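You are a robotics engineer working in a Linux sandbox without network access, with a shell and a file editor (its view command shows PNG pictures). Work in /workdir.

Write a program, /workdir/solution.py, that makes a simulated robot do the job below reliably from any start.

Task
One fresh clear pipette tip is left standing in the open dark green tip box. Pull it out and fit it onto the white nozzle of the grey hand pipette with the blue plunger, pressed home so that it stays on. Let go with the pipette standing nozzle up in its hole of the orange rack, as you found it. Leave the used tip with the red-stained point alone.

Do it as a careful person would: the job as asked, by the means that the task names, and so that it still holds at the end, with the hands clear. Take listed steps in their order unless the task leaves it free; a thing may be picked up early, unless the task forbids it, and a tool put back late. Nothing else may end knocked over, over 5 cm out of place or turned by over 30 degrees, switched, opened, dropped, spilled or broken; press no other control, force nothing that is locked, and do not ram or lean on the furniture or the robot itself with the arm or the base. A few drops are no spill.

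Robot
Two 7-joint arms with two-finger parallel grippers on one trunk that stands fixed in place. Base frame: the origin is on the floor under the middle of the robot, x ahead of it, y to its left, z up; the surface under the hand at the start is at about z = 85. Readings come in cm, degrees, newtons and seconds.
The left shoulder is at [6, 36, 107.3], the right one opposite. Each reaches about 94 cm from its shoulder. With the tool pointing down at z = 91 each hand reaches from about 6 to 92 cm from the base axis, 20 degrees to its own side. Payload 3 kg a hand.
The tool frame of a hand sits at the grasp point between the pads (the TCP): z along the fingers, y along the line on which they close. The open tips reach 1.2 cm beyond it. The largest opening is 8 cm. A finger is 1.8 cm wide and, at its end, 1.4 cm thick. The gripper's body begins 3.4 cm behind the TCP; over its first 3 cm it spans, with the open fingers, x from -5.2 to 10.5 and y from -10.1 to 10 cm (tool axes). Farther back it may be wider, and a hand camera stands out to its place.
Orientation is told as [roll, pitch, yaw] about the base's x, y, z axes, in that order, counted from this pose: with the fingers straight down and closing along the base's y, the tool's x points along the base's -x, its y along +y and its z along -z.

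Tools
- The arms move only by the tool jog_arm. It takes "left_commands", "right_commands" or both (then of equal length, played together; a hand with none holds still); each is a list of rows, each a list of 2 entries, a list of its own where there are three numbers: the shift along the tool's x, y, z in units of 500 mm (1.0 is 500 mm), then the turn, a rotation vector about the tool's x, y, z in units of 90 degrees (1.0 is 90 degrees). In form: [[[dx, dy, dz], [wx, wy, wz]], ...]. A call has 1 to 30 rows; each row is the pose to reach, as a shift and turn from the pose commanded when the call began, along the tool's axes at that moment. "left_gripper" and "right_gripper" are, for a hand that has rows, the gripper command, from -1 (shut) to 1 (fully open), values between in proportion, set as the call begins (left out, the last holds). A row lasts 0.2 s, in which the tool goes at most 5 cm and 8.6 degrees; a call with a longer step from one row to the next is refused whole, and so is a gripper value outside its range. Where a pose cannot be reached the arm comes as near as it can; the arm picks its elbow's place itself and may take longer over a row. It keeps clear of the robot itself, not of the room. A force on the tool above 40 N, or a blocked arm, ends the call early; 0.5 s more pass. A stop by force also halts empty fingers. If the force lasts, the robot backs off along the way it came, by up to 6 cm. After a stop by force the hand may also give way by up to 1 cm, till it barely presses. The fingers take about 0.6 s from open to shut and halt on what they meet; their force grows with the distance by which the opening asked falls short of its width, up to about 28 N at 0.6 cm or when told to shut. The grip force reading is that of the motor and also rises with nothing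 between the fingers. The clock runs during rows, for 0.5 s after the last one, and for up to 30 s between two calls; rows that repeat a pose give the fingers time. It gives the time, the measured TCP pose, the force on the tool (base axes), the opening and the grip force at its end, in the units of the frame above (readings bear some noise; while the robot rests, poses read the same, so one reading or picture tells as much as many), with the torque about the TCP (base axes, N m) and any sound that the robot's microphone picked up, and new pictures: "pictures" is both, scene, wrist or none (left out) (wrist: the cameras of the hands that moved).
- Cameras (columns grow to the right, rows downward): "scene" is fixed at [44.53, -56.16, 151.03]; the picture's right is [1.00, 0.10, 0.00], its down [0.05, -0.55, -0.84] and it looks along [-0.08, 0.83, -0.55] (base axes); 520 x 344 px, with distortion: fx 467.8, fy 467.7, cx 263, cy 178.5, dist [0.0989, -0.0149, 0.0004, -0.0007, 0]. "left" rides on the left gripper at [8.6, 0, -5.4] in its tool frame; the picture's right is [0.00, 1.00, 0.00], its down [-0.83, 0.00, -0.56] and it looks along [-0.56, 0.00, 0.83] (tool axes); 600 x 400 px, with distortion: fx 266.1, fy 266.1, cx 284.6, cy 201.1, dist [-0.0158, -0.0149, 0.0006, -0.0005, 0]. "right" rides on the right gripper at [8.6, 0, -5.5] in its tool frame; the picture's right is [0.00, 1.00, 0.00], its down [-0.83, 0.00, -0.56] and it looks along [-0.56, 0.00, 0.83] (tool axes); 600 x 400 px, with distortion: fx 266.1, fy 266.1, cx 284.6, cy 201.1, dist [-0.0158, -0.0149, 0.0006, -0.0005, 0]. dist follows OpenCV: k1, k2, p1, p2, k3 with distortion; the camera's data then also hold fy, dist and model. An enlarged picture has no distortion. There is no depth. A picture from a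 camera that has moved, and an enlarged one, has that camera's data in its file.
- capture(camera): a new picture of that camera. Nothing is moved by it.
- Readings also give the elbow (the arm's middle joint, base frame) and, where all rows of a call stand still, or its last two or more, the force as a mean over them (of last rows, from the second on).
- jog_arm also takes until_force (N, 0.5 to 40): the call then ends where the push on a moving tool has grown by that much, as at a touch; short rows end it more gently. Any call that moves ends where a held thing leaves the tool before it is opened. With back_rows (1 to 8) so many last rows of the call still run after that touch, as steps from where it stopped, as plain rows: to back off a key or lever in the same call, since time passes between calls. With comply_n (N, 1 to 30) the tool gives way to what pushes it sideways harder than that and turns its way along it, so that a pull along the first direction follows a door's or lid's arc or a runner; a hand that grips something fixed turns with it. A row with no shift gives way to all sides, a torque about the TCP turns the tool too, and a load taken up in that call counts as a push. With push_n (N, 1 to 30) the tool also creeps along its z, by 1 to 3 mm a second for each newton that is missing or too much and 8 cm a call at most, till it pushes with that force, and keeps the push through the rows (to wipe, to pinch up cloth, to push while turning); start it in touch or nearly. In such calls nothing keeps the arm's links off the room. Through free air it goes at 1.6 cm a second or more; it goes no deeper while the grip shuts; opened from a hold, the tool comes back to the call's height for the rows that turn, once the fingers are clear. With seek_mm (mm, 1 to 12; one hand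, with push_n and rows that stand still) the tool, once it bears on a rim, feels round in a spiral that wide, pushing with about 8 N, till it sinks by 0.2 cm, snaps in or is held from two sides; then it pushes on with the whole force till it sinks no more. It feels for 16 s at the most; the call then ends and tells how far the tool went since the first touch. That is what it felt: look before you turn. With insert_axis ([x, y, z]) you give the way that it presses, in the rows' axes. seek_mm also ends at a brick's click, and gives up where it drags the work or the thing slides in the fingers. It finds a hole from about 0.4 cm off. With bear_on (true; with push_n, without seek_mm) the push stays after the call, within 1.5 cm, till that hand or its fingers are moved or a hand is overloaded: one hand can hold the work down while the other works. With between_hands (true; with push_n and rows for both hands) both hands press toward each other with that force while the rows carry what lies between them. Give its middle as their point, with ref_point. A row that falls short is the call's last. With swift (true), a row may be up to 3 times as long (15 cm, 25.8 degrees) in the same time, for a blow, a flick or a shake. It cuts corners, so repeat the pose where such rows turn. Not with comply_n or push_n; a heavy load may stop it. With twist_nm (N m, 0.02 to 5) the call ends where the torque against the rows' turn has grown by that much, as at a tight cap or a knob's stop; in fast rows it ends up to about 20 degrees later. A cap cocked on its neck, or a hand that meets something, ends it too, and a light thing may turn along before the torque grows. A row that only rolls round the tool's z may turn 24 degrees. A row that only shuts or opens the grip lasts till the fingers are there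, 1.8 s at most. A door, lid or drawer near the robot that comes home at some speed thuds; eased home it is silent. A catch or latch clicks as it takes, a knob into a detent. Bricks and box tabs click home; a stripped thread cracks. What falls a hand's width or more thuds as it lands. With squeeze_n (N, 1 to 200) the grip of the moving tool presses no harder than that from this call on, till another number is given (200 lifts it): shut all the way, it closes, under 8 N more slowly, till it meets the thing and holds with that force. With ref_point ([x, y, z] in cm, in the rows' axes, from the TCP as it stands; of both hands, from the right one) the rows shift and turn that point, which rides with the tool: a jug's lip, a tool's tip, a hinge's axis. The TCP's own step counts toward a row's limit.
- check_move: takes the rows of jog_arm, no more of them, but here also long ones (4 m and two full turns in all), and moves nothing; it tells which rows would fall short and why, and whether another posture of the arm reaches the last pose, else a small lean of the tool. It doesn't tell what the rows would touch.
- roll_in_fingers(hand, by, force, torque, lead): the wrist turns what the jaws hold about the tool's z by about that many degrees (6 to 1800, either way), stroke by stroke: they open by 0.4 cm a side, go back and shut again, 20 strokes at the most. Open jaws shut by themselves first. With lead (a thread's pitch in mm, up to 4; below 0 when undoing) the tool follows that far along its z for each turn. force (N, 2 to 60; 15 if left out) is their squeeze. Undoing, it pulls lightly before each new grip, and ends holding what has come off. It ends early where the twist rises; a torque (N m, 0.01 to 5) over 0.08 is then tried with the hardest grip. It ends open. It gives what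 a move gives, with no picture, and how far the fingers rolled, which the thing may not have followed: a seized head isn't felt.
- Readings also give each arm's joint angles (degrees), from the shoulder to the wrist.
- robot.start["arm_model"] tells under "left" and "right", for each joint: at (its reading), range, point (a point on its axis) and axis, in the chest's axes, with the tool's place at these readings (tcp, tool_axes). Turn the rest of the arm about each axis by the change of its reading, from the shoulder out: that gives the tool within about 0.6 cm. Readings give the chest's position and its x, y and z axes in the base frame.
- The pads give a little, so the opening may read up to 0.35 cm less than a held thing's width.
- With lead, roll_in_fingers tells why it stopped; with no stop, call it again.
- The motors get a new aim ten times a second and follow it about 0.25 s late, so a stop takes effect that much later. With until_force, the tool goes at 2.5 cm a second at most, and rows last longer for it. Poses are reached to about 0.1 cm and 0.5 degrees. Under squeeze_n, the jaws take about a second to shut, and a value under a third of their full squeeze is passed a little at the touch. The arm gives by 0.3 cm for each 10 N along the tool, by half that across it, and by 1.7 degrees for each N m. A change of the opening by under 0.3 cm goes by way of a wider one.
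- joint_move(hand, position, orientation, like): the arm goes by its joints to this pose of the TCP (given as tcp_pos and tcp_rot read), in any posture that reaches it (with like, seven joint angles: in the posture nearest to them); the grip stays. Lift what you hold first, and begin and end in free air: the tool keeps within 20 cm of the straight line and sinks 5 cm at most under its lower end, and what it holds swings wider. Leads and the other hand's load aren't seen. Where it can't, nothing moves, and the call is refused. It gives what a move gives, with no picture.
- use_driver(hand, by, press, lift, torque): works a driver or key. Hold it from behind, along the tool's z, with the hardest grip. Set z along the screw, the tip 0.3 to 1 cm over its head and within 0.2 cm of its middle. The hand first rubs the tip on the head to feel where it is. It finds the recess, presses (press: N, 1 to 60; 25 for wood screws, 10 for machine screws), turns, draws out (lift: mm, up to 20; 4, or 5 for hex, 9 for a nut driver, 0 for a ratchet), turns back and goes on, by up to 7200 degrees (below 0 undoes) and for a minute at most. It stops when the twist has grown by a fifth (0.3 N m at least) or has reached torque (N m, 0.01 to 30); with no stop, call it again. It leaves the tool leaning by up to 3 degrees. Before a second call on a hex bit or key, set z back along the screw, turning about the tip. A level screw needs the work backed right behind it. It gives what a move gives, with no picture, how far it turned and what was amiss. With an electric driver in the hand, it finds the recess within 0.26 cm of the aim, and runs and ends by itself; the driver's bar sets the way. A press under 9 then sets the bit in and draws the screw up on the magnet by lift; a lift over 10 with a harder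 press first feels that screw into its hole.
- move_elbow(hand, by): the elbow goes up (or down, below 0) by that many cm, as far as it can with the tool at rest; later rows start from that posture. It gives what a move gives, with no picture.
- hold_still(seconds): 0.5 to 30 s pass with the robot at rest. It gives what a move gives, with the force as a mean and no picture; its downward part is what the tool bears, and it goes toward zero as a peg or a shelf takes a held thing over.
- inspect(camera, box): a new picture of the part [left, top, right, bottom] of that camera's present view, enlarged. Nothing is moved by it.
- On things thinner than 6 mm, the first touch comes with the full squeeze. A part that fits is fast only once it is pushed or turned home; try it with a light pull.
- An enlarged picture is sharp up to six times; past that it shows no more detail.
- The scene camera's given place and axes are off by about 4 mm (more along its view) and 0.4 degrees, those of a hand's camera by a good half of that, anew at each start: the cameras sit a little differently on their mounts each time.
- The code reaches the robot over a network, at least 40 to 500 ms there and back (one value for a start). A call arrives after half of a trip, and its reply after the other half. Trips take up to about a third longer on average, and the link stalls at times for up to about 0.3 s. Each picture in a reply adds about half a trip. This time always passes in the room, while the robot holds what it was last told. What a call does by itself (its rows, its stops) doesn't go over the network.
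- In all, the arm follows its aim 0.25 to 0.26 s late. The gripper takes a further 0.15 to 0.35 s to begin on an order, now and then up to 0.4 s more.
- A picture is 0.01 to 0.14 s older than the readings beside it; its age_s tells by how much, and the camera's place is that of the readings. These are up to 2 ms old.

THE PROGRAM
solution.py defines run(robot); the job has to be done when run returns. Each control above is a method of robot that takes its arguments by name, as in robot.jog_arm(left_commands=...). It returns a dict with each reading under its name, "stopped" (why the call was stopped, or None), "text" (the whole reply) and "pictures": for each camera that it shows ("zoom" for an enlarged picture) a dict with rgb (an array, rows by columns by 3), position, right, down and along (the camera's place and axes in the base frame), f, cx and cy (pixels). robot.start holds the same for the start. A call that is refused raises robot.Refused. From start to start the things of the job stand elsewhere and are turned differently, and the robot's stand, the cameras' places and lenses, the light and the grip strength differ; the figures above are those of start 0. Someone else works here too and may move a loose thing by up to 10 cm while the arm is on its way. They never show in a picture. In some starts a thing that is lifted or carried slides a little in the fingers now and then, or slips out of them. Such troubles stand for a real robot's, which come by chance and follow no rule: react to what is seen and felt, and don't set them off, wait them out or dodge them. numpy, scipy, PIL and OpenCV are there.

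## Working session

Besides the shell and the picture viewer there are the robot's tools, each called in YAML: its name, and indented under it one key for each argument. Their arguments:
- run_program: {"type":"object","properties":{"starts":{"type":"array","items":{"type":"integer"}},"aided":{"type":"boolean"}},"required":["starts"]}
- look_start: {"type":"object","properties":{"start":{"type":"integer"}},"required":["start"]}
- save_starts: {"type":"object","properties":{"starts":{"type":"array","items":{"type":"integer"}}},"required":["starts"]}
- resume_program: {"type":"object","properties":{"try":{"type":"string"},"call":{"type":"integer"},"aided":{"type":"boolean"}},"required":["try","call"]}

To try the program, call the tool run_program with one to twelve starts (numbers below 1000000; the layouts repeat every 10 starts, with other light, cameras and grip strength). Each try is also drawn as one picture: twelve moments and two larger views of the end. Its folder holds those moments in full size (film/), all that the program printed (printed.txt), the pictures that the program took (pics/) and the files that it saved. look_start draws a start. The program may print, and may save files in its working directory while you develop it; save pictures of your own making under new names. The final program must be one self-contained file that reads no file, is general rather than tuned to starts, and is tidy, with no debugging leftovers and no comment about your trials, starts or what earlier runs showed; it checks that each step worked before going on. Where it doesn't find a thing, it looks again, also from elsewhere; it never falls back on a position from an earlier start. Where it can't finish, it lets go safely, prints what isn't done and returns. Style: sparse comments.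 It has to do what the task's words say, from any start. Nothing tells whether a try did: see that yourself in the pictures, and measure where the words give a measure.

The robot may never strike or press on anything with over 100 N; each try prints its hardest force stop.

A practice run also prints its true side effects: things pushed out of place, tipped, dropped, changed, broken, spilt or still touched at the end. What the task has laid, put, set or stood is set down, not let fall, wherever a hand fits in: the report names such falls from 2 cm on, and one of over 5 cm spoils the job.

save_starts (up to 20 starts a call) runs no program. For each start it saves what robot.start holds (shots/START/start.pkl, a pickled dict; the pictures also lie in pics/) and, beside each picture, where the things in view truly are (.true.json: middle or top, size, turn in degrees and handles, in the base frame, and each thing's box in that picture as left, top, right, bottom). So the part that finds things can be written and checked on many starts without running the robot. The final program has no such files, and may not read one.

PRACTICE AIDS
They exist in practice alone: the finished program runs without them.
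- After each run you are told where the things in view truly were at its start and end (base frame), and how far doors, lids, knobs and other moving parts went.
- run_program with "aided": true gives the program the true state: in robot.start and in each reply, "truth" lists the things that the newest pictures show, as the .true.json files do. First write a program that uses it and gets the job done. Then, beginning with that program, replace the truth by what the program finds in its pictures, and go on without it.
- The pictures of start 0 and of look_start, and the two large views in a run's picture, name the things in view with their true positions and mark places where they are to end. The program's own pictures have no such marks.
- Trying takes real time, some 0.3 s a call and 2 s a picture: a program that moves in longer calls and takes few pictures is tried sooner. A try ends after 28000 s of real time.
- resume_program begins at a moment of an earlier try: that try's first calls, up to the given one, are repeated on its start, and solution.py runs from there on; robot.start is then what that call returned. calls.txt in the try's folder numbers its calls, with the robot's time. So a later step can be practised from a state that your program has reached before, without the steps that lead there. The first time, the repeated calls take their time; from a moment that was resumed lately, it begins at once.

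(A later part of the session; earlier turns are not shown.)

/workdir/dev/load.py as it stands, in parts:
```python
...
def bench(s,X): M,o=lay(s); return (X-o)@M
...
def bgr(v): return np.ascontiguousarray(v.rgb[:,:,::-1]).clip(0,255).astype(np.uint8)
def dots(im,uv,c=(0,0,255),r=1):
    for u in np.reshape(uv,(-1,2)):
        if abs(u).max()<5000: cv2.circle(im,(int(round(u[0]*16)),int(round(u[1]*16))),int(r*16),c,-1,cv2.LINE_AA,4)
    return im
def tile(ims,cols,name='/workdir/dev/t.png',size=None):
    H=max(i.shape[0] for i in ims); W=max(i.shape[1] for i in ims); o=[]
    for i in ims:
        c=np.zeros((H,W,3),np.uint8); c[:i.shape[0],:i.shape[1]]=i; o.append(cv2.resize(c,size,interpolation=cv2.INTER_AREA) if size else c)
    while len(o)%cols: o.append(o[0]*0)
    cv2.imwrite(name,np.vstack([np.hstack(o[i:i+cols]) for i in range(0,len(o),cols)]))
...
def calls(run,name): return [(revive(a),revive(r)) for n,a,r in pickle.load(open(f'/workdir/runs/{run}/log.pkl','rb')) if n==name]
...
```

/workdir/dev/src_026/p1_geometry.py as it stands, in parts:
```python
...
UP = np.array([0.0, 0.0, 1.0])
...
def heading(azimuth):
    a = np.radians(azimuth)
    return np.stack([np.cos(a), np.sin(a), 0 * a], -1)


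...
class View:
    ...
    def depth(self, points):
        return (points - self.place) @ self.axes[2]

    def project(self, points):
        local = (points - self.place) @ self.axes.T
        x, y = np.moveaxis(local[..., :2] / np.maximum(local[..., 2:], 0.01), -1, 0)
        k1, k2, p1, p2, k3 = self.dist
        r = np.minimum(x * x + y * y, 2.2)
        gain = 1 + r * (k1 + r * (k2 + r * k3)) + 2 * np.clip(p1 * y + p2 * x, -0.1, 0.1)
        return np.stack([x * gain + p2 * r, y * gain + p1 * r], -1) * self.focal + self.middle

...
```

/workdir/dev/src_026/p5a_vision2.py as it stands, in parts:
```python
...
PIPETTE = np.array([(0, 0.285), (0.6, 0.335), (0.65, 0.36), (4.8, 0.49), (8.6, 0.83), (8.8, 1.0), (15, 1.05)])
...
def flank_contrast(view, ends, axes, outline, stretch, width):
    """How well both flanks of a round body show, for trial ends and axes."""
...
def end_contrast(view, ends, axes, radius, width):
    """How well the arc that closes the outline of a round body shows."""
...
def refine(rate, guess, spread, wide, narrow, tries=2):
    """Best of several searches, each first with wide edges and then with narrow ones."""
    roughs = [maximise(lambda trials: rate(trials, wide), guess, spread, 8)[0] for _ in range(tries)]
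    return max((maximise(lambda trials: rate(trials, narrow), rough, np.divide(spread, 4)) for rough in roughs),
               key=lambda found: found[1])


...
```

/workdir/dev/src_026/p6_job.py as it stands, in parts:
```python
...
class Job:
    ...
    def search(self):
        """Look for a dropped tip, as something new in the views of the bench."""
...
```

```bash
cd /workdir; cat src/p5a_vision2.py; cat dev/load.py; cat dev/dbg.py; cat dev/sum.sh
```

```text
# Outlines as (distance from the free end, radius).
PIPETTE = np.array([(0, 0.285), (0.6, 0.335), (0.65, 0.36), (4.8, 0.49), (8.6, 0.83), (8.8, 1.0), (15, 1.05)])
TIP = np.array([(0, 0.43), (1.6, 0.45), (1.65, 0.36), (4, 0.335), (TIP_LENGTH, 0.05)])
FILTER = np.array([(2.13, 0.28), (2.7, 0.28)])
# Rims of the collar and the filter as (distance from the mouth, radius, side on which the body lies).
TIP_RIMS = [(0.05, 0.43, 1), (1.6, 0.44, -1), (*FILTER[0], 1), (*FILTER[1], -1)]
PIPETTE_HEIGHT = 20.9


def bench_height(cloud):
    counts, edges = np.histogram(cloud[:, 2], np.arange(80, 90, 0.2))
    return edges[ndimage.gaussian_filter1d(counts, 1.5).argmax()] + 0.1


def clusters(points, radius, least):
    """Middles of the groups of points, as seen from above; the largest comes first."""
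    while len(points) >= least:
        tree = cKDTree(flat(points))
        densest = points[tree.query_ball_point(flat(points), radius, return_length=True).argmax()]
        apart = norm(flat(points - densest))
        if (apart < radius).sum() < least:
            return
        yield np.median(points[apart < radius], 0)
        points = points[apart > 1.5 * radius]


def box_guesses(cloud, bench):
    height, (red, green, blue) = cloud[:, 2] - bench, cloud[:, 3:].T
    walls = (height > 1) & (height < BOX[2]) & (green > 1.2 * red) & (green > 0.9 * blue) & (green < 110)
    return [flat(middle) + (bench + BOX[2]) * UP for middle in clusters(cloud[walls, :3], 9, 10)][:3]


def pipette_guess(cloud, bench):
    """Top of what stands tall out of the orange rack, or None."""
    height, (red, green, blue) = cloud[:, 2] - bench, cloud[:, 3:].T
    rack = cloud[(abs(height - 5.5) < 1) & (blue < 0.4 * red) & (green > 0.55 * red) & (green < 0.9 * red)]
    tall = cloud[(height > 11) & (height < PIPETTE_HEIGHT + 1), :3]
    tall = tall[cKDTree(rack[:, :2]).query_ball_point(tall[:, :2], 4, return_length=True) > 15]
    return next((flat(middle) + (bench + PIPETTE_HEIGHT) * UP for middle in clusters(tall, 1.5, 12)), None)


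def box_shape(deck, sides):
    """Points on top of the box and of its open lid."""
    along, across = np.mgrid[-BOX[0] / 2:BOX[0] / 2:40j, -BOX[1] / 2:12.4:60j].reshape(2, -1)
    height = np.clip(2.75 * (across - 5), 0, 8)
    return np.vstack([deck.place + np.c_[along, across, height] @ [deck.axes[:, 0], side, UP] for side in sides])


def contrast(view, points, outward, width):
    step = view.colours(points + width * outward) - view.colours(points - width * outward)
    return np.log1p(norm(step) / 10)


def flank_contrast(view, ends, axes, outline, stretch, width):
    """How well both flanks of a round body show, for trial ends and axes."""
    along = np.linspace(*stretch, 24)[:, None]
    centres = ends[:, None] + along * axes[..., None, :]
    side = unit(np.cross(axes, ends - view.place))[:, None]
    left, right = (contrast(view, centres + sign * np.interp(along, *outline.T) * side, side, width)
                   for sign in (1, -1))
    return np.sqrt(left.mean(1) * right.mean(1))


def end_contrast(view, ends, axes, radius, width):
    """How well the arc that closes the outline of a round body shows."""
    sight = ends - view.place
    side = unit(np.cross(axes, sight))
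    bulge = np.cross(side, axes) * np.sign((axes * sight).sum(1, keepdims=True))
    outward = heading(np.linspace(35, 145, 16))[:, :2] @ np.stack([side, bulge], 1)
    return contrast(view, ends[:, None] + radius * outward, axes[..., None, :], width).mean(1)


def refine(rate, guess, spread, wide, narrow, tries=2):
    """Best of several searches, each first with wide edges and then with narrow ones."""
    roughs = [maximise(lambda trials: rate(trials, wide), guess, spread, 8)[0] for _ in range(tries)]
    return max((maximise(lambda trials: rate(trials, narrow), rough, np.divide(spread, 4)) for rough in roughs),
               key=lambda found: found[1])


def fit_pipette(views, guess):
    """Top of the upright pipette, near the guess, and how well it shows."""
    def rate(ends, widths):
        return np.mean([0.75 * flank_contrast(view, ends, -UP, PIPETTE, (2, 14.5), width)
                        + 0.25 * end_contrast(view, ends - 8.7 * UP, -UP, 0.93, width)
                        for view in views for width in widths], 0)

    return refine(rate, guess, [0.6, 0.6, 0.25], (0.1, 0.25), (0.06,))


def fit_nozzle(views, guess):
    """Middle of the nozzle's end face, and how well it shows."""
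    def rate(ends, widths):
        return np.mean([flank_contrast(view, ends, -UP, PIPETTE, (0.05, 1.0), width)
                        + end_contrast(view, ends, -UP, PIPETTE[0, 1], width)
                        for view in views for width in widths], 0) / 2

    return refine(rate, guess, [0.3] * 3, (0.04, 0.12), (0.02, 0.03))


def tip_marks(close, cone, ends, axes, width):
    """How well each edge of a tip shows, in a view of its collar and one of its cone."""
    rims = [end_contrast(close, ends + along * axes, side * axes, radius, width) for along, radius, side in TIP_RIMS]
    return rims + [flank_contrast(close, ends, axes, TIP, (0.1, 1.55), width),
                   flank_contrast(close, ends, axes, FILTER, FILTER[:, 0], width),
                   3 * flank_contrast(cone, ends, axes, TIP, (4.5, TIP_LENGTH), width),
                   end_contrast(cone, ends + TIP_LENGTH * axes, -axes, 0.03, width + 0.01)]


def fit_held_tip(closes, cones, guess):
    """Line of the tip between the pads, and how well it shows; all in tool axes."""
    across = np.array([0.0, 1.0, 0.0])
    directions = np.array([guess.axis, np.cross(across, guess.axis), across])
    spread = np.array([0.3, 0.3, 0.03, 0.12, 0.015])

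    def lines(trials):
        return Line(guess.mouth + trials[..., :3] @ directions, unit(guess.axis + trials[..., 3:] @ directions[1:]))

    def rate(trials, widths):
        # An edge of the background does not stay in its place from one view to the next.
        seen = np.min([[tip_marks(*pair, *lines(trials), width) for width in widths]
                       for pair in zip(closes, cones)], 0)
        return seen.mean((0, 1)) - 0.005 * np.square(trials / spread).sum(1)

    best, quality = refine(rate, np.zeros(5), spread, (0.03, 0.07), (0.02,), tries=5)
    return lines(best), quality


def cone_contrast(view, mouth):
    """How well the cone of a tip shows that stands about upright over this mouth."""
    side, spread = unit(np.cross(UP, mouth - view.place)), np.array([0.3, 0.2, 0.03])

    def rate(trials):
        ends, axes = mouth + trials[:, :2] @ [side, UP], unit(UP + trials[:, 2:] * side)
        return flank_contrast(view, ends, axes, TIP, (2, 7.5), 0.035) - 0.03 * np.square(trials / spread).sum(1)

    return maximise(rate, np.zeros(3), spread, count=500)[1]


import glob,pickle,time,sys
exec(''.join(open(f).read() for f in sorted(glob.glob('/workdir/src/p*.py'))))
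def rpy2R(r): return Rotation.from_euler('xyz',r,degrees=True).as_matrix()@FINGERS_DOWN
def oldlog(run):
    return {n:(p,r,t) for n,p,r,t in pickle.load(open(f'/workdir/runs/{run}/log.pkl','rb'))}
def lay(s):
    if s%10 not in (2,5,8): return np.eye(3),np.zeros(3)
    return Rotation.from_euler('z',-45,degrees=True).as_matrix(),np.array([35.4,7.06,0])
def bench(s,X): M,o=lay(s); return (X-o)@M
def world(s,X): M,o=lay(s); return np.array(X,float)@M.T+o
def bgr(v): return np.ascontiguousarray(v.rgb[:,:,::-1]).clip(0,255).astype(np.uint8)
def dots(im,uv,c=(0,0,255),r=1):
    for u in np.reshape(uv,(-1,2)):
        if abs(u).max()<5000: cv2.circle(im,(int(round(u[0]*16)),int(round(u[1]*16))),int(r*16),c,-1,cv2.LINE_AA,4)
    return im
def tile(ims,cols,name='/workdir/dev/t.png',size=None):
    H=max(i.shape[0] for i in ims); W=max(i.shape[1] for i in ims); o=[]
    for i in ims:
        c=np.zeros((H,W,3),np.uint8); c[:i.shape[0],:i.shape[1]]=i; o.append(cv2.resize(c,size,interpolation=cv2.INTER_AREA) if size else c)
    while len(o)%cols: o.append(o[0]*0)
    cv2.imwrite(name,np.vstack([np.hstack(o[i:i+cols]) for i in range(0,len(o),cols)]))
np.set_printoptions(precision=2,suppress=True,linewidth=180)
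def revive(x):
    if isinstance(x,tuple) and x[0]=='view': return View(x[1])
    if isinstance(x,tuple) and x[0]=='pose': return Pose(x[1],x[2])
    if isinstance(x,tuple) and x[0]=='line': return Line(x[1],x[2])
    if isinstance(x,list): return [revive(y) for y in x]
    return x
def calls(run,name): return [(revive(a),revive(r)) for n,a,r in pickle.load(open(f'/workdir/runs/{run}/log.pkl','rb')) if n==name]
def topdown(s,X,z0=82,span=30):
    B=bench(s,X[:,:3]); B=B[np.argsort(B[:,2])]
    im=np.zeros((400,600,3),np.uint8); col=cv2.applyColorMap(((B[:,2]-z0)/span*255).clip(0,255).astype(np.uint8)[:,None],cv2.COLORMAP_JET)[:,0]; col[B[:,2]>110]=255
    u=((B[:,1]+75)*4).astype(int); v=((B[:,0]-0)*4).astype(int); k=(u>=0)&(u<600)&(v>=0)&(v<400); im[v[k],u[k]]=col[k]; return im
OB={'post':([47.3,24.2,85],[50.3,30,200]),'red':([68,1.2,85],[80.2,11.6,90]),'prong':([69.2,10.4,85],[70.7,11.6,95.4]),'prong2':([69.2,1.2,85],[80,4.2,95.4]),'vial':([65.5,-28,85],[74.7,-9.2,97.3]),
'lid':([69.3,21.7,90],[77,34.6,96]),'lid2':([70.4,21.7,90],[77,34.6,99]),'lid3':([71.6,21.7,90],[77,34.6,102]),'pip':([45,-2.6,85],[47,-.6,97.3]),'noz':([45.6,-2,85],[46.4,-1.2,105.9]),'rack':([42.4,-21,85],[49.6,1,90.5]),'table':([28,-200,0],[200,200,85]),'bottle':([68,-45,85],[85,-29,100])}
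def trueclear(s,arm,q,skip=(),n=3):
    C,r=arm.spheres(np.array(q,float),False); C=bench(s,C); res=[]
    for k,(lo,hi) in OB.items():
        if k not in skip: res.append((round(float((norm(np.maximum(0,np.maximum(np.array(lo)-C,C-np.array(hi))))-r).min()),1),k))
    return sorted(res)[:n]
def arms(s):
    st=pickle.load(open(f'/workdir/shots/{s%20}/start.pkl','rb')); return [Arm(None,h,st,{}) for h in('right','left')]
note=print


import pickle, time, traceback
np.set_printoptions(precision=2, suppress=True, linewidth=200)
LOG = []; OUT = open('notes.txt', 'w')
def azimuth_of(v): return np.degrees(np.arctan2(v[1],v[0]))
def note(*a):
    print(*a, file=OUT); OUT.flush()
def plain(x):
    if isinstance(x, View): return ('view', dict(rgb=x.rgb.astype(np.uint8), position=x.place, right=x.axes[0], down=x.axes[1], along=x.axes[2], f=x.focal[0], fy=x.focal[1], cx=x.middle[0], cy=x.middle[1], dist=x.dist))
    if isinstance(x, Line): return ('line', x.mouth, x.axis)
    if isinstance(x, Pose): return ('pose', x.place, x.axes)
    if isinstance(x, (list, tuple)): return [plain(y) for y in x]
    if isinstance(x, (Arm, Room, Job)) or callable(x): return getattr(x, 'name', None)
    if isinstance(x, np.ndarray) and x.size > 1000: return x.astype(np.float32)
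    return x
def brief(x):
    if isinstance(x, View): return 'view'
    if isinstance(x, Pose): return f'P{x.place}az{azimuth_of(x.axes[:,2] if abs(x.axes[2,2])<.999 else x.axes[:,0]):.0f}'
    if isinstance(x, (list, tuple)): return '(' + ' '.join(brief(y) for y in x) + ')'
    if isinstance(x, np.ndarray) and x.size > 9: return str(x.shape)
    if isinstance(x, float): return f'{x:.2f}'
    return str(plain(x))
def spy(name, f):
    def g(*a, **k):
        t = time.process_time()
        try: r = f(*a, **k)
        except Exception as e:
            LOG.append((name, plain(a), None)); note('!', name, brief(a), repr(e)); raise
        LOG.append((name, plain(a), plain(r))); note('*', name, brief(a), '->', brief(r), f'{time.process_time()-t:.1f}s'); return r
    return g
for n in list(globals()):
    if n.startswith(('fit_', 'find_')) or n in ('stereo', 'cone_contrast', 'new_streaks', 'camera_correction', 'lid_sides', 'bench_height', 'box_guesses', 'pipette_guess'): globals()[n] = spy(n, globals()[n])
for n in ('__init__', 'add', 'route'): setattr(Room, n, spy('room' + n, getattr(Room, n)))
class Proxy:
    def __init__(s, r): s.r = r; s.start = r.start; s.Refused = r.Refused; s.n = 0
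    def __getattr__(s, name):
        def g(**k):
            r = getattr(s.r, name)(**k); s.n += 1
            h = k.get('hand') or ('left' if 'left_commands' in k else 'right')
            if name in ('capture', 'inspect'):
                t = [(x['name'][:5], x.get('centre'), x.get('tilt')) for x in r.get('truth', []) if x['name'] in ('fresh pipette tip', 'hand pipette')]
                if t and name == 'capture': note('   truth', t)
            elif name != 'hold_still' or 'heard' in r['text']:
                note(s.n, r['t'], name[:5], h, r[h + '_tcp_pos'], 'F', r[h + '_force'], 'w', r[h + '_gripper_width'], np.round(r[h + '_joint angles']).astype(int).tolist(), ('off %.0f' % abs(np.subtract(k['like'], r[h + '_joint angles'])).max()) if 'like' in k else '', r['stopped'] or '', *[l for l in r['text'].split('\n') if 'heard' in l])
            return r
        return g
plain_run = run
def run(robot):
    try: plain_run(Proxy(robot))
    except Exception: print(traceback.format_exc()[-200:]); note(traceback.format_exc())
    finally: pickle.dump(LOG, open('log.pkl', 'wb'))
#!/bin/bash
for d in "$@"; do echo -n "${d#runs/}: "; grep -E "^[0-9]+ [0-9.]+ .* right .* w 0\.[0-9]+" -o $d/notes.txt | awk '{w=$NF; if (w-p>0.025||p-w>0.025) printf "%s@%s:%s  ", $1,$2,w; p=w}'; echo -n " looks $(grep -c fit_nozzle $d/notes.txt) tilt"; grep -B1 fit_nozzle $d/notes.txt | grep -oE "fresh.*" | grep -oE "[0-9]+\)" | tr -d ')' | tr '\n' ' '; grep -oE "heard: .*" $d/notes.txt | cut -c8- | tr '\n' ' '; echo; done
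```

```bash
cd /workdir; cat src/p1_geometry.py src/p2_arm.py
```

```text
"""Pull the fresh tip out of the tip box and press it onto the pipette in the orange rack.

One hand takes the tip by its collar and turns it over. The other holds the pipette just
off its plunger while the tip is pressed on. Lengths are in cm, angles in degrees.
"""
import warnings
from collections import namedtuple
from copy import copy
from itertools import product

import cv2
import numpy as np
from scipy import ndimage
from scipy.optimize import least_squares
from scipy.spatial import cKDTree
from scipy.spatial.transform import Rotation

Pose = namedtuple("Pose", "place axes")
Line = namedtuple("Line", "mouth axis")  # of a tip; the axis runs toward its point
UP = np.array([0.0, 0.0, 1.0])
FINGERS_DOWN = np.diag([-1.0, 1.0, -1.0])
rng = np.random.default_rng(0)


class Trouble(Exception):
    """A step did not work."""


class Refusal(Trouble):
    """The robot refused a call, and nothing moved."""


def norm(v):
    return np.linalg.norm(v, axis=-1)


def unit(v):
    return v / norm(v)[..., None]


def flat(v):
    return v * np.array([1.0, 1.0, 0.0])


def heading(azimuth):
    a = np.radians(azimuth)
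    return np.stack([np.cos(a), np.sin(a), 0 * a], -1)


def shifted(pose, by):
    return Pose(pose.place + by, pose.axes)


def tool_axes(azimuth, dip, camera):
    """Fingers along the azimuth, dipping below level; camera is 1 on top and -1 underneath."""
    ahead, d = heading(azimuth), np.radians(dip)[..., None]
    z = ahead * np.cos(d) - UP * np.sin(d)
    x = (ahead * np.sin(d) + UP * np.cos(d)) * camera
    return np.stack([x, np.cross(z, x), z], -1)


def maximise(score, guess, spread, rounds=12, count=300):
    """Cross-entropy search; score rates a whole array of trials."""
    best, scale = np.array(guess, float), np.diag(np.square(spread))
    trials = rng.multivariate_normal(best, scale, 5 * count)
    for _ in range(rounds):
        trials[0] = best
        rates = score(trials)
        elite = trials[np.argsort(-rates)[:count // 10]]
        best = elite[0]
        trials = rng.multivariate_normal(best, (elite - best).T @ (elite - best) / len(elite), count)
    return best, rates.max()


class View:
    """A picture with its camera."""

    def __init__(self, picture):
        self.rgb = np.asarray(picture["rgb"], np.float32)
        self.place = np.array(picture["position"], float)
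        self.axes = np.array([picture[key] for key in ("right", "down", "along")], float)
        self.focal = np.array([picture["f"], picture.get("fy", picture["f"])], float)
        self.middle = np.array([picture["cx"], picture["cy"]], float)
        self.dist = np.array(picture.get("dist", np.zeros(5)), float)
        self.matrix = np.block([[np.diag(self.focal), self.middle[:, None]], [UP]])
        self.size = np.array(self.rgb.shape[1::-1])

    def in_tool_axes(self, pose):
        view = copy(self)
        view.place, view.axes = (self.place - pose.place) @ pose.axes, self.axes @ pose.axes
        return view

    def depth(self, points):
        return (points - self.place) @ self.axes[2]

    def project(self, points):
        local = (points - self.place) @ self.axes.T
        x, y = np.moveaxis(local[..., :2] / np.maximum(local[..., 2:], 0.01), -1, 0)
        k1, k2, p1, p2, k3 = self.dist
        r = np.minimum(x * x + y * y, 2.2)
        gain = 1 + r * (k1 + r * (k2 + r * k3)) + 2 * np.clip(p1 * y + p2 * x, -0.1, 0.1)
        return np.stack([x * gain + p2 * r, y * gain + p1 * r], -1) * self.focal + self.middle

    def shows(self, points, border=0):
        pixels = self.project(points)
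        return ((pixels >= border) & (pixels <= self.size - 1 - border)).all(-1) & (self.depth(points) > 1)

    def rays(self, pixels):
        plain = cv2.undistortPoints(np.array(pixels, float).reshape(-1, 1, 2), self.matrix, self.dist)
        return np.c_[plain[:, 0], np.ones(len(plain))] @ self.axes

    def on_level(self, pixels, height):
        rays = self.rays(pixels)
        return self.place + rays * (height - self.place[2]) / np.minimum(rays[:, 2:], -1e-3)

    def colours(self, points):
        pixels = self.project(points).astype(np.float32)
        found = cv2.remap(self.rgb, pixels.reshape(len(pixels), -1, 2), None, cv2.INTER_LINEAR,
                          borderMode=cv2.BORDER_REPLICATE)
        return found.reshape(points.shape)


# Modified Denavit-Hartenberg rows (a, d, alpha), ending at the TCP.
LINKS = [(0, 0, 0), (0, 0, -90), (0, 31.6, 90), (8.25, 0, 90), (-8.25, 38.4, -90), (0, 0, 90), (8.8, 20.7, 90)]
LOW = np.array([-115, -97, -160, 28, -162, -31, -207.0])
HIGH = np.array([115, 97, 160, 162, 162, 150, 117.0])
RELAXED = np.array([0, 0, 0, 100, 0, 80, -45.0])

# Spheres (link, x, y, z, radius) that cover the right arm; the left one is its mirror image.
BODY = np.array(
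    [(2, 0, 0, -22, 6), (2, 0, 0, -10, 6), (2, 0, 0, -6, 5.5), (2, 8, 6, 0, 5.5), (2, 8, 2, 0, 5.5),
     (3, 0, 0, 2, 5.5), (3, 0, 0, 6, 5.5), (3, -8, 9.5, 0, 5.8), (3, -8, 6, 0, 5.5),
     (4, 0, 4.5, 0, 5), (4, 0, 8.2, 0, 5), (4, 0, 0, -22, 5.6), (4, 0, 0, -26, 5.6), (4, 0, 4.5, -18, 4.5),
     (4, 0, 7.6, -13, 3.2), (4, 0, 8.2, -9.5, 3.2), (4, 0, 8.8, -6, 3.4),
     (5, 0, 0, 0.5, 5), (5, 4.4, 0, 0.5, 5), (5, 8.8, 4, 0, 4.6), (5, 8.8, 0, 0, 4.6), (5, 8.8, -3, 0, 4.6),
     (6, 0, 0, -13.7, 4.6), (6, 0, -6.2, -12.3, 3),
     (6, 8.9, 0, -5.8, 2.2), (6, 5, 0, -7.5, 1.5), (6, -3.8, 0, -5.5, 2)]
    + [(6, 0, y, z, r) for y in (-6, -3, 0, 3, 6) for z, r in ((-8.8, 3), (-5.6, 2.3))]
    + [(6, 0, y, z, 1.7) for y in (-8.6, 8.6) for z in (-4.9, -7.3, -9.7)])


class Arm:
    """One arm: its readings, its moves, its camera and a model of its shape."""

    def __init__(self, robot, name, readings, aims):
        self.robot, self.name, self.readings, self.aims = robot, name, readings, aims
        self.side = side = 1 if name == "right" else -1
        self.signs = np.array([side, 1, side, -1, side, -1, side])
        self.chest = np.array(readings["chest position"], float)
        self.shoulder = self.chest + readings["arm_model"][name]["point"][0]
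        self.load = None  # the held tip, in tool axes
        self.trail = []
        self.home = self.posture
        view = View(readings["pictures"][name])
        self.mount = (view.place - self.pose.place) @ self.pose.axes + camera_correction(view, self.pose, self.opening)

    def reading(self, key):
        return np.array(self.readings[f"{self.name}_{key}"], float)

    @property
    def pose(self):
        turn = Rotation.from_euler("xyz", self.reading("tcp_rot"), degrees=True)
        return Pose(self.reading("tcp_pos"), turn.as_matrix() @ FINGERS_DOWN)

    @property
    def aim(self):
        return self.aims.get(self.name, self.pose)

    @property
    def posture(self):
        return self.reading("joint angles")

    @property
    def opening(self):
        return float(self.reading("gripper_width"))

    @property
    def tip(self):
        place, axes = self.pose
        return Line(place + axes @ self.load.mouth, axes @ self.load.axis)

    @property
    def has_tip(self):
        return self.load is not None and 0.25 < self.opening < 1.2

    def pose_for(self, line):
        """The pose that lays the held tip on a line with the least turn."""
        turn = Rotation.align_vectors([line.axis], [self.tip.axis])[0].as_matrix()
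        return Pose(line.mouth + turn @ (self.pose.place - self.tip.mouth), turn @ self.pose.axes)

    def frames(self, postures):
        """For each link its x, y and z axes and its origin, as rows."""
        angles = np.radians(postures * self.signs + [0, 0, 0, 0, 0, 180, 180])
        x, y, z, origin = (np.broadcast_to(v, (*angles.shape[:-1], 3)) for v in (*np.eye(3), self.shoulder))
        frames = []
        for (a, d, alpha), angle in zip(LINKS, np.moveaxis(angles, -1, 0)[..., None]):
            if alpha:
                y, z = np.sign(alpha) * z, -np.sign(alpha) * y
            origin = origin + a * x + d * z
            x, y = np.cos(angle) * x + np.sin(angle) * y, np.cos(angle) * y - np.sin(angle) * x
            frames.append(np.stack([x, y, z, origin], -2))
        return np.stack(frames, -3)

    def solve(self, pose, postures, rounds):
        """The postures for a pose that lie nearest to the given ones, and by how much they miss it."""
        for _ in range(rounds):
            frames = self.frames(postures)
            tool, axes = frames[..., 6, :, :], frames[..., 2, :] * self.signs[:, None]
            turn = np.cross(tool[..., :3, :], np.swapaxes(pose.axes, -1, -2)).sum(-2) / 2
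            error = np.concatenate([pose.place - tool[..., 3, :], 30 * turn], -1)
            rates = np.concatenate([np.cross(axes, tool[..., 3:, :] - frames[..., 3, :]), 30 * axes], -1)
            step = (rates @ np.linalg.solve(np.swapaxes(rates, -1, -2) @ rates + np.eye(6), error[..., None]))[..., 0]
            postures = np.clip(postures + np.degrees(step) / np.maximum(1, 2 * norm(step))[..., None], LOW, HIGH)
        askew = abs(tool[..., :3, :] - np.swapaxes(pose.axes, -1, -2)).max((-1, -2))
        return postures, norm(error) + askew

    def spheres(self, postures, fingers=True):
        body = BODY.copy()
        body[np.arange(len(body)), 2 + body[:, 0].astype(int) % 2] *= self.side
        if fingers:
            half = self.opening / 2
            body = np.vstack([body, *[[(6, 0, s * (half + 0.7), 0.3, 1.2), (6, 0, s * (half + 1.6), -2, 1.4)]
                                      for s in (1, -1)]])
            if self.load:
                points = np.linspace(self.load.mouth, self.load.mouth + TIP_LENGTH * self.load.axis, 6)
                body = np.vstack([body, [(6, *point, 0.8) for point in points]])
        frames = self.frames(postures)
        centres = [np.insert(body[body[:, 0] == link, 1:4], 3, 1, axis=1) @ frames[..., link, :, :]
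                   for link in range(7)]
        return np.concatenate(centres, -2), body[:, 4]

    def call(self, control, **arguments):
        try:
            reply = getattr(self.robot, control)(**arguments)
        except self.robot.Refused as refusal:
            raise Refusal(f"a call for the {self.name} arm was refused: {refusal}") from None
        self.readings.update(reply)
        return reply

    def command(self, control, aim, **arguments):
        reply = self.call(control, **arguments)
        self.aims[self.name] = aim
        if reply["stopped"]:
            self.aims.clear()  # a stop leaves both arms commanded to where they are
            raise Trouble(f"the {self.name} arm was stopped: {reply['stopped']}")
        return reply

    def move(self, goal, step=2.5, opening=None, rest=1, **options):
        place, axes = self.aim
        by, turn = (goal.place - place) @ axes, Rotation.from_matrix(axes.T @ goal.axes).as_rotvec(degrees=True)
        count = int(np.clip(np.ceil(max(norm(by) / step, norm(turn) / 6)), 1, 30 - rest))
        parts = np.minimum(np.arange(1, count + rest + 1) / count, 1)
        options[f"{self.name}_commands"] = [[(k * by / 50).tolist(), (k * turn / 90).tolist()] for k in parts]
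        if opening is not None:
            options[f"{self.name}_gripper"] = opening / 4 - 1
        return self.command("jog_arm", goal, **options)

    def shift(self, by, **options):
        return self.move(shifted(self.aim, by), **options)

    def creep(self, place, **options):
        """Go slowly, making up for half of what the readings fall short."""
        for left in (2, 1):
            self.shift((place - (self.pose.place + self.aim.place) / 2) / left, step=0.1, **options)

    def feel_down(self, place):
        """Creep down to a place, or to just above what is met on the way."""
        try:
            self.creep(place, until_force=5)
        except Trouble:
            for _ in range(8):
                self.shift(0.08 * UP, rest=3)
                if self.reading("force")[2] < 1.5:
                    break

    def grip(self, opening):
        self.move(self.aim, opening=opening, rest=3)

    def swing(self, goal):
        """Go straight in joint angles, in short pieces that sink little; tells whether the arm kept to that."""
        for count in range(int(abs(goal - self.posture).max() / 40) + 2, 40):
            postures = np.linspace(self.posture, goal, count)
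            tools, lowest = self.frames(postures)[:, 6], self.spheres(postures, False)[0][..., 2].min(1)
            if (lowest[1:] > np.minimum(lowest[:-1], tools[1:, 3, 2]) - 3.5).all():
                break
        for posture, tool in zip(postures[1:], tools[1:]):
            with warnings.catch_warnings():
                warnings.simplefilter("ignore")
                angles = Rotation.from_matrix(tool[:3].T @ FINGERS_DOWN).as_euler("xyz", degrees=True)
            try:
                self.command("joint_move", Pose(tool[3], tool[:3].T), hand=self.name, position=tool[3].tolist(),
                             orientation=angles.tolist(), like=posture.tolist())
            except Refusal:
                return False
            if norm(self.frames(self.posture)[:, 3] - self.frames(posture)[:, 3]).max() > 5:
                return False
        return True

    def retreat(self):
        """Go back through the poses left on the trail."""
        while self.trail:
            self.move(self.trail[-1], step=1.2)
            self.trail.pop()

    def view(self, picture):
        return View({**picture, "position": self.pose.place + self.pose.axes @ self.mount})

    def look(self):
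        self.call("hold_still", seconds=0.5)
        return self.view(self.call("capture", camera=self.name)["pictures"][self.name])

    def zoom(self, view, point, height):
        """An enlarged part of the present view that is this many cm high at the point."""
        size = np.array([1.5, 1]) * np.clip(height * view.focal[0] / view.depth(point), 66, view.size[1])
        corner = np.clip(view.project(point) - size / 2, 0, view.size - size)
        reply = self.call("inspect", camera=self.name, box=[int(v) for v in (*corner, *(corner + size))])
        return self.view(reply["pictures"]["zoom"])
```

```bash
cd /workdir; cat > dev/t_m.py <<'E'
exec(open('/workdir/dev/load.py').read())
ims=[]
for run in ['026_start30','026_start32','026_start33','026_start37']:
    for (views,guess),(n,q) in calls(run,'fit_nozzle'):
        def rate(ends, widths):
            return np.mean([flank_contrast(view, ends, -UP, PIPETTE, (0.05, 1.0), width)
                        + end_contrast(view, ends, -UP, PIPETTE[0, 1], width)
                        for view in views for width in widths], 0) / 2
        t=time.time(); n2,q2=refine(rate, guess, [0.3] * 3, (0.04, 0.12), (0.02, 0.03),tries=8); t=time.time()-t
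        s=int(run[-2:])
        print(run,'guess',bench(s,guess),'fit',bench(s,n),round(q,2),'more',bench(s,n2),round(q2,2),round(t,1))
        if len(ims)<16:
          for v in views:
            im=bgr(v)
            for c,p in (((0,0,255),n),((0,255,0),n2)):
                dots(im,v.project(p+0.285*heading(np.arange(0,360,15))),c,1.2)
            ims.append(im)
tile(ims,4,size=(375,250))
E
python dev/t_m.py
```

```text
026_start30 guess [ 46.02  -1.64 106.37] fit [ 45.92  -1.52 106.29] 2.53 more [ 45.92  -1.52 106.29] 2.53 2.6
026_start30 guess [ 45.92  -1.52 106.29] fit [ 46.09  -1.89 106.62] 1.59 more [ 46.09  -1.89 106.62] 1.59 2.7
026_start32 guess [ 45.84  -1.49 106.26] fit [ 46.05  -2.   106.57] 1.54 more [ 46.05  -2.   106.57] 1.54 2.7
026_start32 guess [ 46.05  -2.   106.57] fit [ 46.17  -2.16 106.63] 1.53 more [ 46.17  -2.16 106.63] 1.53 2.7
026_start33 guess [ 46.    -1.62 106.37] fit [ 45.98  -1.57 106.36] 2.83 more [ 45.98  -1.57 106.36] 2.83 2.8
026_start33 guess [ 45.98  -1.57 106.36] fit [ 45.94  -1.56 106.34] 2.55 more [ 45.94  -1.56 106.34] 2.55 2.7
026_start37 guess [ 46.04  -1.63 106.35] fit [ 45.98  -1.54 106.17] 2.62 more [ 45.98  -1.54 106.17] 2.62 2.7
026_start37 guess [ 45.98  -1.54 106.17] fit [ 46.    -1.65 106.28] 2.83 more [ 46.    -1.65 106.28] 2.83 2.6
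026_start37 guess [ 46.    -1.65 106.28] fit [ 45.97  -1.53 106.21] 2.89 more [ 45.97  -1.53 106.21] 2.89 2.6
026_start37 guess [ 45.97  -1.53 106.21] fit [ 46.02  -1.67 106.34] 2.53 more [ 46.02  -1.67 106.34] 2.53 2.7
```

View /workdir/dev/t.png

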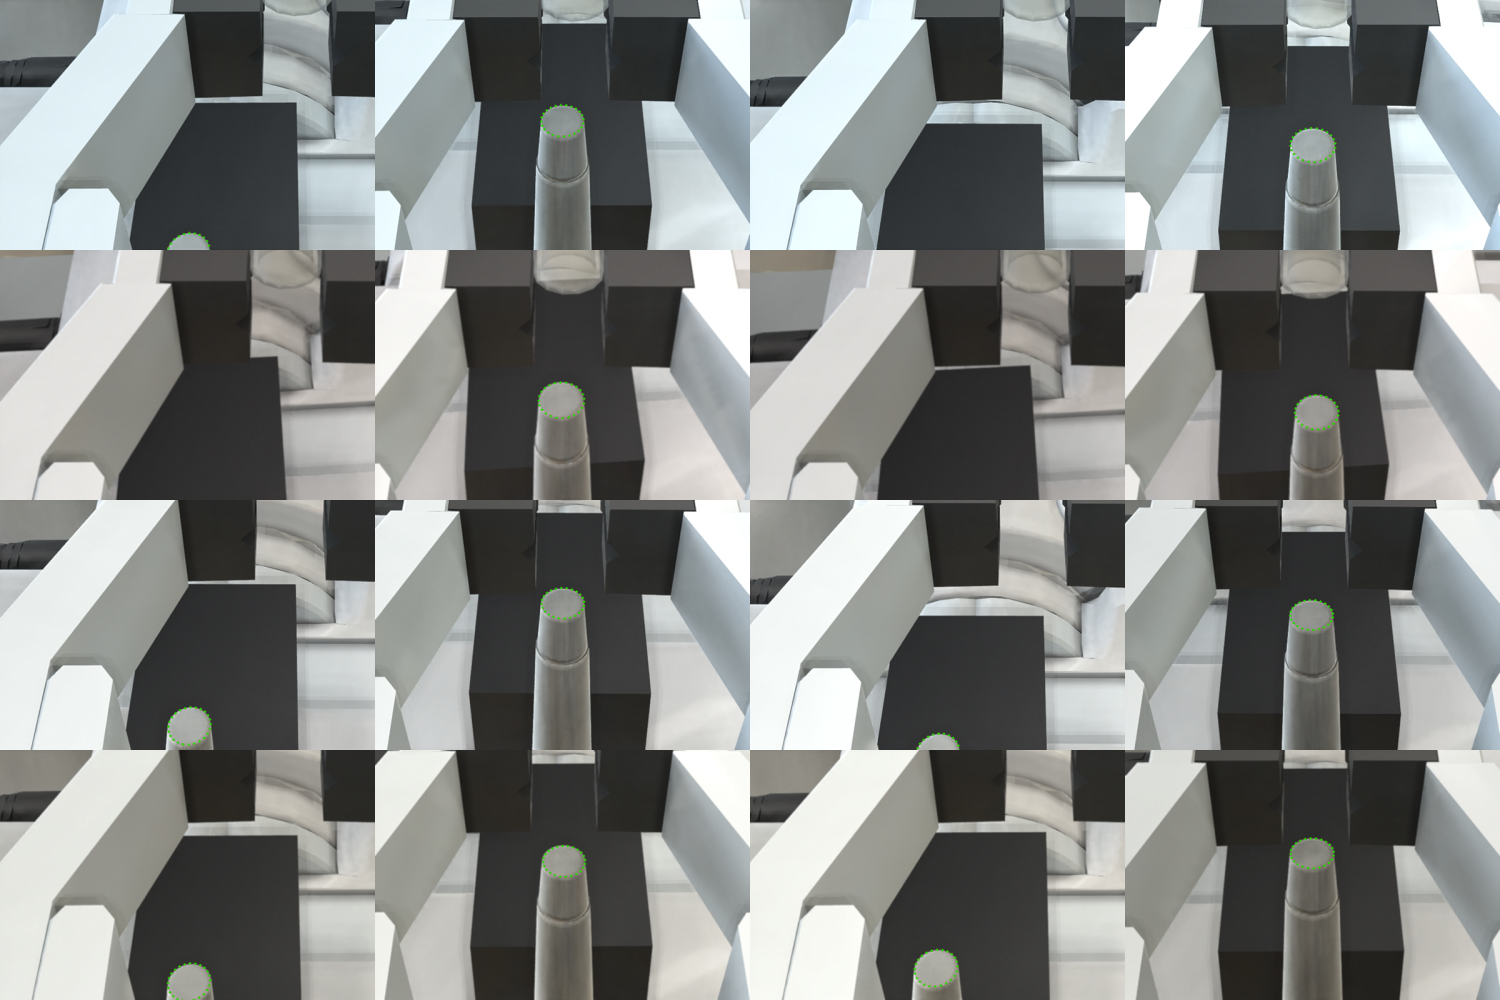

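```bash
cd /workdir; for s in 30 31 32 33 34 35 36 37 38 39; do echo "== $s"; python - <<E
import re
L=open('runs/026_start$s/notes.txt').read().split('\n')
i0=[i for i,l in enumerate(L) if 'fit_nozzle' in l]
for a,b in zip(i0,i0[1:]+[len(L)]):
    seg=L[a:b]
    print(' N',seg[0].split('->')[1][:40],' T',seg[1].split('->')[1][:60])
    rows=[l for l in seg if 'jog_a right' in l]
    out=[]
    for l in rows:
        m=re.search(r'right \[(.*?)\] F \[(.*?)\] w ([\d.]+)',l); p=eval(m[1]); F=eval(m[2])
        if float(m[3])>2: break
        if abs(F[2])>2 or 'heard' in l: out.append(f"{p[2]:.2f}:{F[0]:.0f},{F[1]:.0f},{F[2]:.0f}"+('*' if 'heard' in l else ''))
    print('    ',' '.join(out[:8]))
E
done
```

```text
== 30
 N  ([ 45.92  -1.52 106.29] 2.5266967) 0.7s  T  (([-0.2  -0.01  0.31] [0.9  0.   0.44]) 1.96) 4.0s
     106.29:-1,0,4 106.19:1,-1,7 106.15:-1,-1,9 106.09:0,-2,14
 N  ([ 46.09  -1.89 106.62] 1.5871092) 0.6s  T  (([-0.15 -0.    0.27] [0.89 0.   0.45]) 1.97) 3.9s
     106.27:-1,0,3 106.13:0,-1,5 106.06:-0,1,5 105.91:-1,0,6 105.74:0,1,4* 105.61:-0,-0,6 105.56:-1,0,8 105.51:0,-1,12
== 31
 N  ([ 46.06  -1.54 106.43] 2.7012699) 0.7s  T  (([-0.4   0.01  0.74] [0.9  0.   0.43]) 2.03) 4.2s
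     106.24:-0,-1,3 106.13:0,-1,4 106.03:-1,-2,6 105.89:-0,-1,5* 105.73:-1,-0,7 105.68:-1,-1,8 105.60:-1,-3,11 105.62:0,-1,10
== 32
 N  ([ 66.55 -26.92 106.57] 1.5424695) 0.6s  T  (([-0.3   0.01  0.32] [0.9  0.   0.44]) 1.79) 4.1s
     106.34:0,-1,3 106.30:-1,-0,6 106.24:-1,-0,8 106.18:-1,-0,10 106.13:-1,0,13
 N  ([ 66.52 -27.11 106.63] 1.5259211) 0.6s  T  (([-0.3   0.02  0.31] [ 0.9  -0.    0.43]) 1.80) 4.0s
     106.32:0,-0,4 106.14:-0,0,4 106.06:0,-1,5 105.95:0,-0,7 105.73:0,-0,6* 105.68:0,-0,8 105.63:-0,0,9 105.63:-0,-1,9
== 33
 N  ([ 45.98  -1.57 106.36] 2.832368) 0.7s  T  (([-0.02  0.    0.36] [0.89 0.   0.46]) 1.95) 4.1s
     106.16:-0,-1,4 106.13:-1,0,5 106.05:0,-2,8 106.00:-1,-0,10
 N  ([ 45.94  -1.56 106.34] 2.5514526) 0.6s  T  (([-0.04  0.01  0.38] [0.89 0.   0.45]) 1.97) 3.9s
     106.12:0,-0,2 106.01:1,-0,3 105.93:0,-2,4 105.87:0,-1,5 105.63:1,-1,5* 105.52:-0,-1,5 105.47:0,-2,7 105.35:1,-2,11
== 34
 N  ([ 45.93  -1.6  106.41] 2.6821406) 0.7s  T  (([-0.13 -0.01  0.21] [ 0.9  -0.    0.43]) 1.83) 4.0s
     106.23:-1,-1,4 106.06:1,-1,6 105.95:0,-2,6 105.79:1,0,5* 105.73:2,-1,6 105.56:-0,-1,11 105.62:0,-1,8 105.66:-1,-1,6
== 35
 N  ([ 66.66 -26.5  106.26] 2.5091722) 0.6s  T  (([-0.25 -0.01  0.6 ] [ 0.91 -0.01  0.41]) 1.90) 4.0s
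     106.05:-1,-0,3 105.90:-1,-0,5 105.82:-0,0,6 105.62:-2,-0,5* 105.51:-0,-2,7 105.46:-1,-1,7 105.42:-1,-1,11 105.43:-2,-2,10
== 36
 N  ([ 46.19  -1.6  106.52] 3.01209) 0.6s  T  (([-0.15  0.03  0.29] [0.89 0.   0.45]) 1.85) 4.1s
     106.32:-1,-1,3 106.20:-0,-0,4 106.11:-1,-1,4 105.96:-1,0,6 105.78:1,-1,6* 105.65:-0,-1,8 105.62:-2,-1,8 105.64:0,0,8
== 37
 N  ([ 45.98  -1.54 106.17] 2.6167855) 0.7s  T  (([-0.25 -0.03  0.64] [0.9  0.   0.44]) 1.80) 4.1s
     106.21:0,-1,4 106.15:1,-0,5 106.07:-0,0,8 106.03:-1,0,12
 N  ([ 46.    -1.65 106.28] 2.8341808) 0.7s  T  (([-0.25 -0.04  0.66] [0.9  0.   0.44]) 1.83) 4.0s
     106.19:-0,0,3 106.12:-0,-0,6 106.07:-1,-1,8 106.00:1,-1,10
 N  ([ 45.97  -1.53 106.21] 2.8947983) 0.6s  T  (([-0.24 -0.04  0.64] [0.9  0.   0.44]) 1.81) 4.0s
     106.22:-1,0,2 106.14:1,-0,5 106.09:-0,-1,8 106.02:-1,-2,11
 N  ([ 46.02  -1.67 106.34] 2.5294342) 0.6s  T  (([-0.25 -0.05  0.66] [0.9  0.   0.44]) 1.85) 3.9s
     106.06:-0,0,3 105.92:-1,0,4 105.86:-1,0,6 105.69:-0,-1,4* 105.53:-1,-0,6 105.45:0,0,9 105.40:-1,-0,11 105.40:-1,0,11
== 38
 N  ([ 66.72 -26.47 106.44] 2.6992702) 0.7s  T  (([-0.25  0.01  0.23] [0.9  0.   0.44]) 1.89) 4.1s
     106.40:-1,-1,2 106.36:-2,-1,4 106.28:-1,-1,4 106.17:0,-2,5 106.11:1,-0,5 105.83:0,-1,6* 105.80:-0,-1,5 105.68:-1,-2,9
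== 39
 N  ([ 46.03  -1.75 106.45] 2.7852316) 0.6s  T  (([-0.23  0.01  0.31] [0.9  0.   0.43]) 1.87) 3.9s
     106.27:-0,0,2 106.14:-2,-0,4 106.05:-2,-1,4 105.96:-0,-2,6 105.73:-1,-1,5* 105.65:-1,-1,6 105.57:-2,-1,9 105.61:0,0,7
```

```bash
cd /workdir; python - <<'E'
exec(open('/workdir/dev/load.py').read())
o=[]
for f in sorted(glob.glob('shots/*/start.pkl')):
    st=pickle.load(open(f,'rb')); p=st['pictures']['right']; o.append((p['f'],p['cx'],p['cy'],*p['rgb'].shape[:2], (p['rgb'].shape[0]-p['cy'])/p['f']))
o=np.array(o); print(o.min(0),o.max(0),np.percentile(o[:,-1],[5,25,50,75,95]))
for s in range(30,40):
    (v,g),(n,q)=calls(f'026_start{s}','fit_nozzle')[0]
    print(s,[x.project(n) for x in v],v[0].size,[round(float(x.depth(n)),1) for x in v])
E
grep -n "def allows" -A14 src/p3_room.py; grep -n "mount" src/*.py; grep -n "def camera_correction" -A22 src/p4_vision.py
```

```text
[266.1  284.6  201.1  400.   600.     0.75] [266.1  284.6  201.1  400.   600.     0.75] [0.75 0.75 0.75 0.75 0.75]
30 [array([300.9 , 398.47]), array([299.25, 190.14])] [600 396] [10.3, 10.0]
31 [array([306.16, 363.53]), array([309.24, 162.29])] [600 396] [10.2, 9.9]
32 [array([285.35, 465.75]), array([297.87, 236.68])] [600 396] [9.7, 9.4]
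33 [array([302.86, 356.59]), array([300.13, 162.41])] [600 396] [10.5, 10.2]
34 [array([297.93, 376.76]), array([295.15, 171.48])] [600 396] [10.1, 9.7]
35 [array([291.48, 393.34]), array([293.45, 188.3 ])] [600 396] [10.4, 10.1]
36 [array([316.42, 314.23]), array([317.72, 159.36])] [600 396] [10.6, 10.2]
37 [array([302.13, 366.55]), array([302.12, 175.24])] [600 396] [10.9, 10.6]
38 [array([298.34, 342.52]), array([295.72, 154.55])] [600 396] [10.4, 10.0]
39 [array([294.35, 350.04]), array([299.56, 168.33])] [600 396] [10.7, 10.4]
50:    def allows(self, arm, pose, other):
51-        posture, miss = arm.solve(pose, arm.posture, 10)
52-        return miss < 0.2 and self.gaps(arm, posture, False, other).min() > 0.2
53-
54-    def hand_gaps(self, poses):
55-        hand = np.vstack([BODY[BODY[:, 0] == 6, 1:], (0, 2.6, -1.8, 1.3), (0, -2.6, -1.8, 1.3)])
56-        return (self.distance(poses.place[:, None] + hand[:, :3] @ poses.axes.swapaxes(1, 2)) - hand[:, 3]).min(1)
57-
58-    def rate(self, arm, options, other=None, margin=0.3):
59-        """For each way out from a working pose its cost, and the best postures along it."""
60-        poses = pick(options, np.s_[:, None])
61-        seeds = RELAXED + rng.uniform(-1, 1, (len(poses[0].place), 48, 7)) * [70, 70, 110, 50, 150, 70, 150]
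62-        for spread in (20, 12, 8, 4, 0):
63-            postures = [arm.solve(poses[0], seeds, 30 if spread == 20 else 8)[0]]
64-            costs = np.square((postures[0] - RELAXED) / 170).sum(-1)
src/p2_arm.py:33:        self.mount = (view.place - self.pose.place) @ self.pose.axes + camera_correction(view, self.pose, self.opening)
src/p2_arm.py:184:        return View({**picture, "position": self.pose.place + self.pose.axes @ self.mount})
7:def camera_correction(view, pose, opening):
8-    """Error of a hand camera's place, in tool axes, from where the dark pads meet the fingers."""
9-    side = opening / 2 + 1.0
10-    seam = np.vstack([np.linspace([0.76, side, -0.2], [0.76, side, 0.7], 8),
11-                      np.linspace([0.56, side, -0.34], [-0.6, side, -0.34], 8)])
12-    seam = np.vstack([seam, seam * [1, -1, 1]])
13-    outward = np.sign(seam * [0, 1, 0])
14-
15-    def contrast(errors, widths):
16-        return sum(sign * view.colours(pose.place + (seam + sign * width * outward - errors[:, None]) @ pose.axes.T)
17-                   for width in widths for sign in (1, -1)).mean((1, 2))
18-
19-    rough, _ = maximise(lambda errors: contrast(errors, (0.04, 0.1, 0.25)), np.zeros(3), [0.3] * 3)
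20-    error, rate = maximise(lambda errors: contrast(errors, (0.04,)), rough, [0.03] * 3)
21-    return error if rate > 15 else np.zeros(3)
22-
23-
24-def deck_pose(place, turn):
25-    return Pose(np.array(place), Rotation.from_euler("z", turn).as_matrix())
26-
27-
28-def fit_deck(view, guess):
29-    """Pose of the tip box's deck from its 12 by 8 holes, or None."""
```

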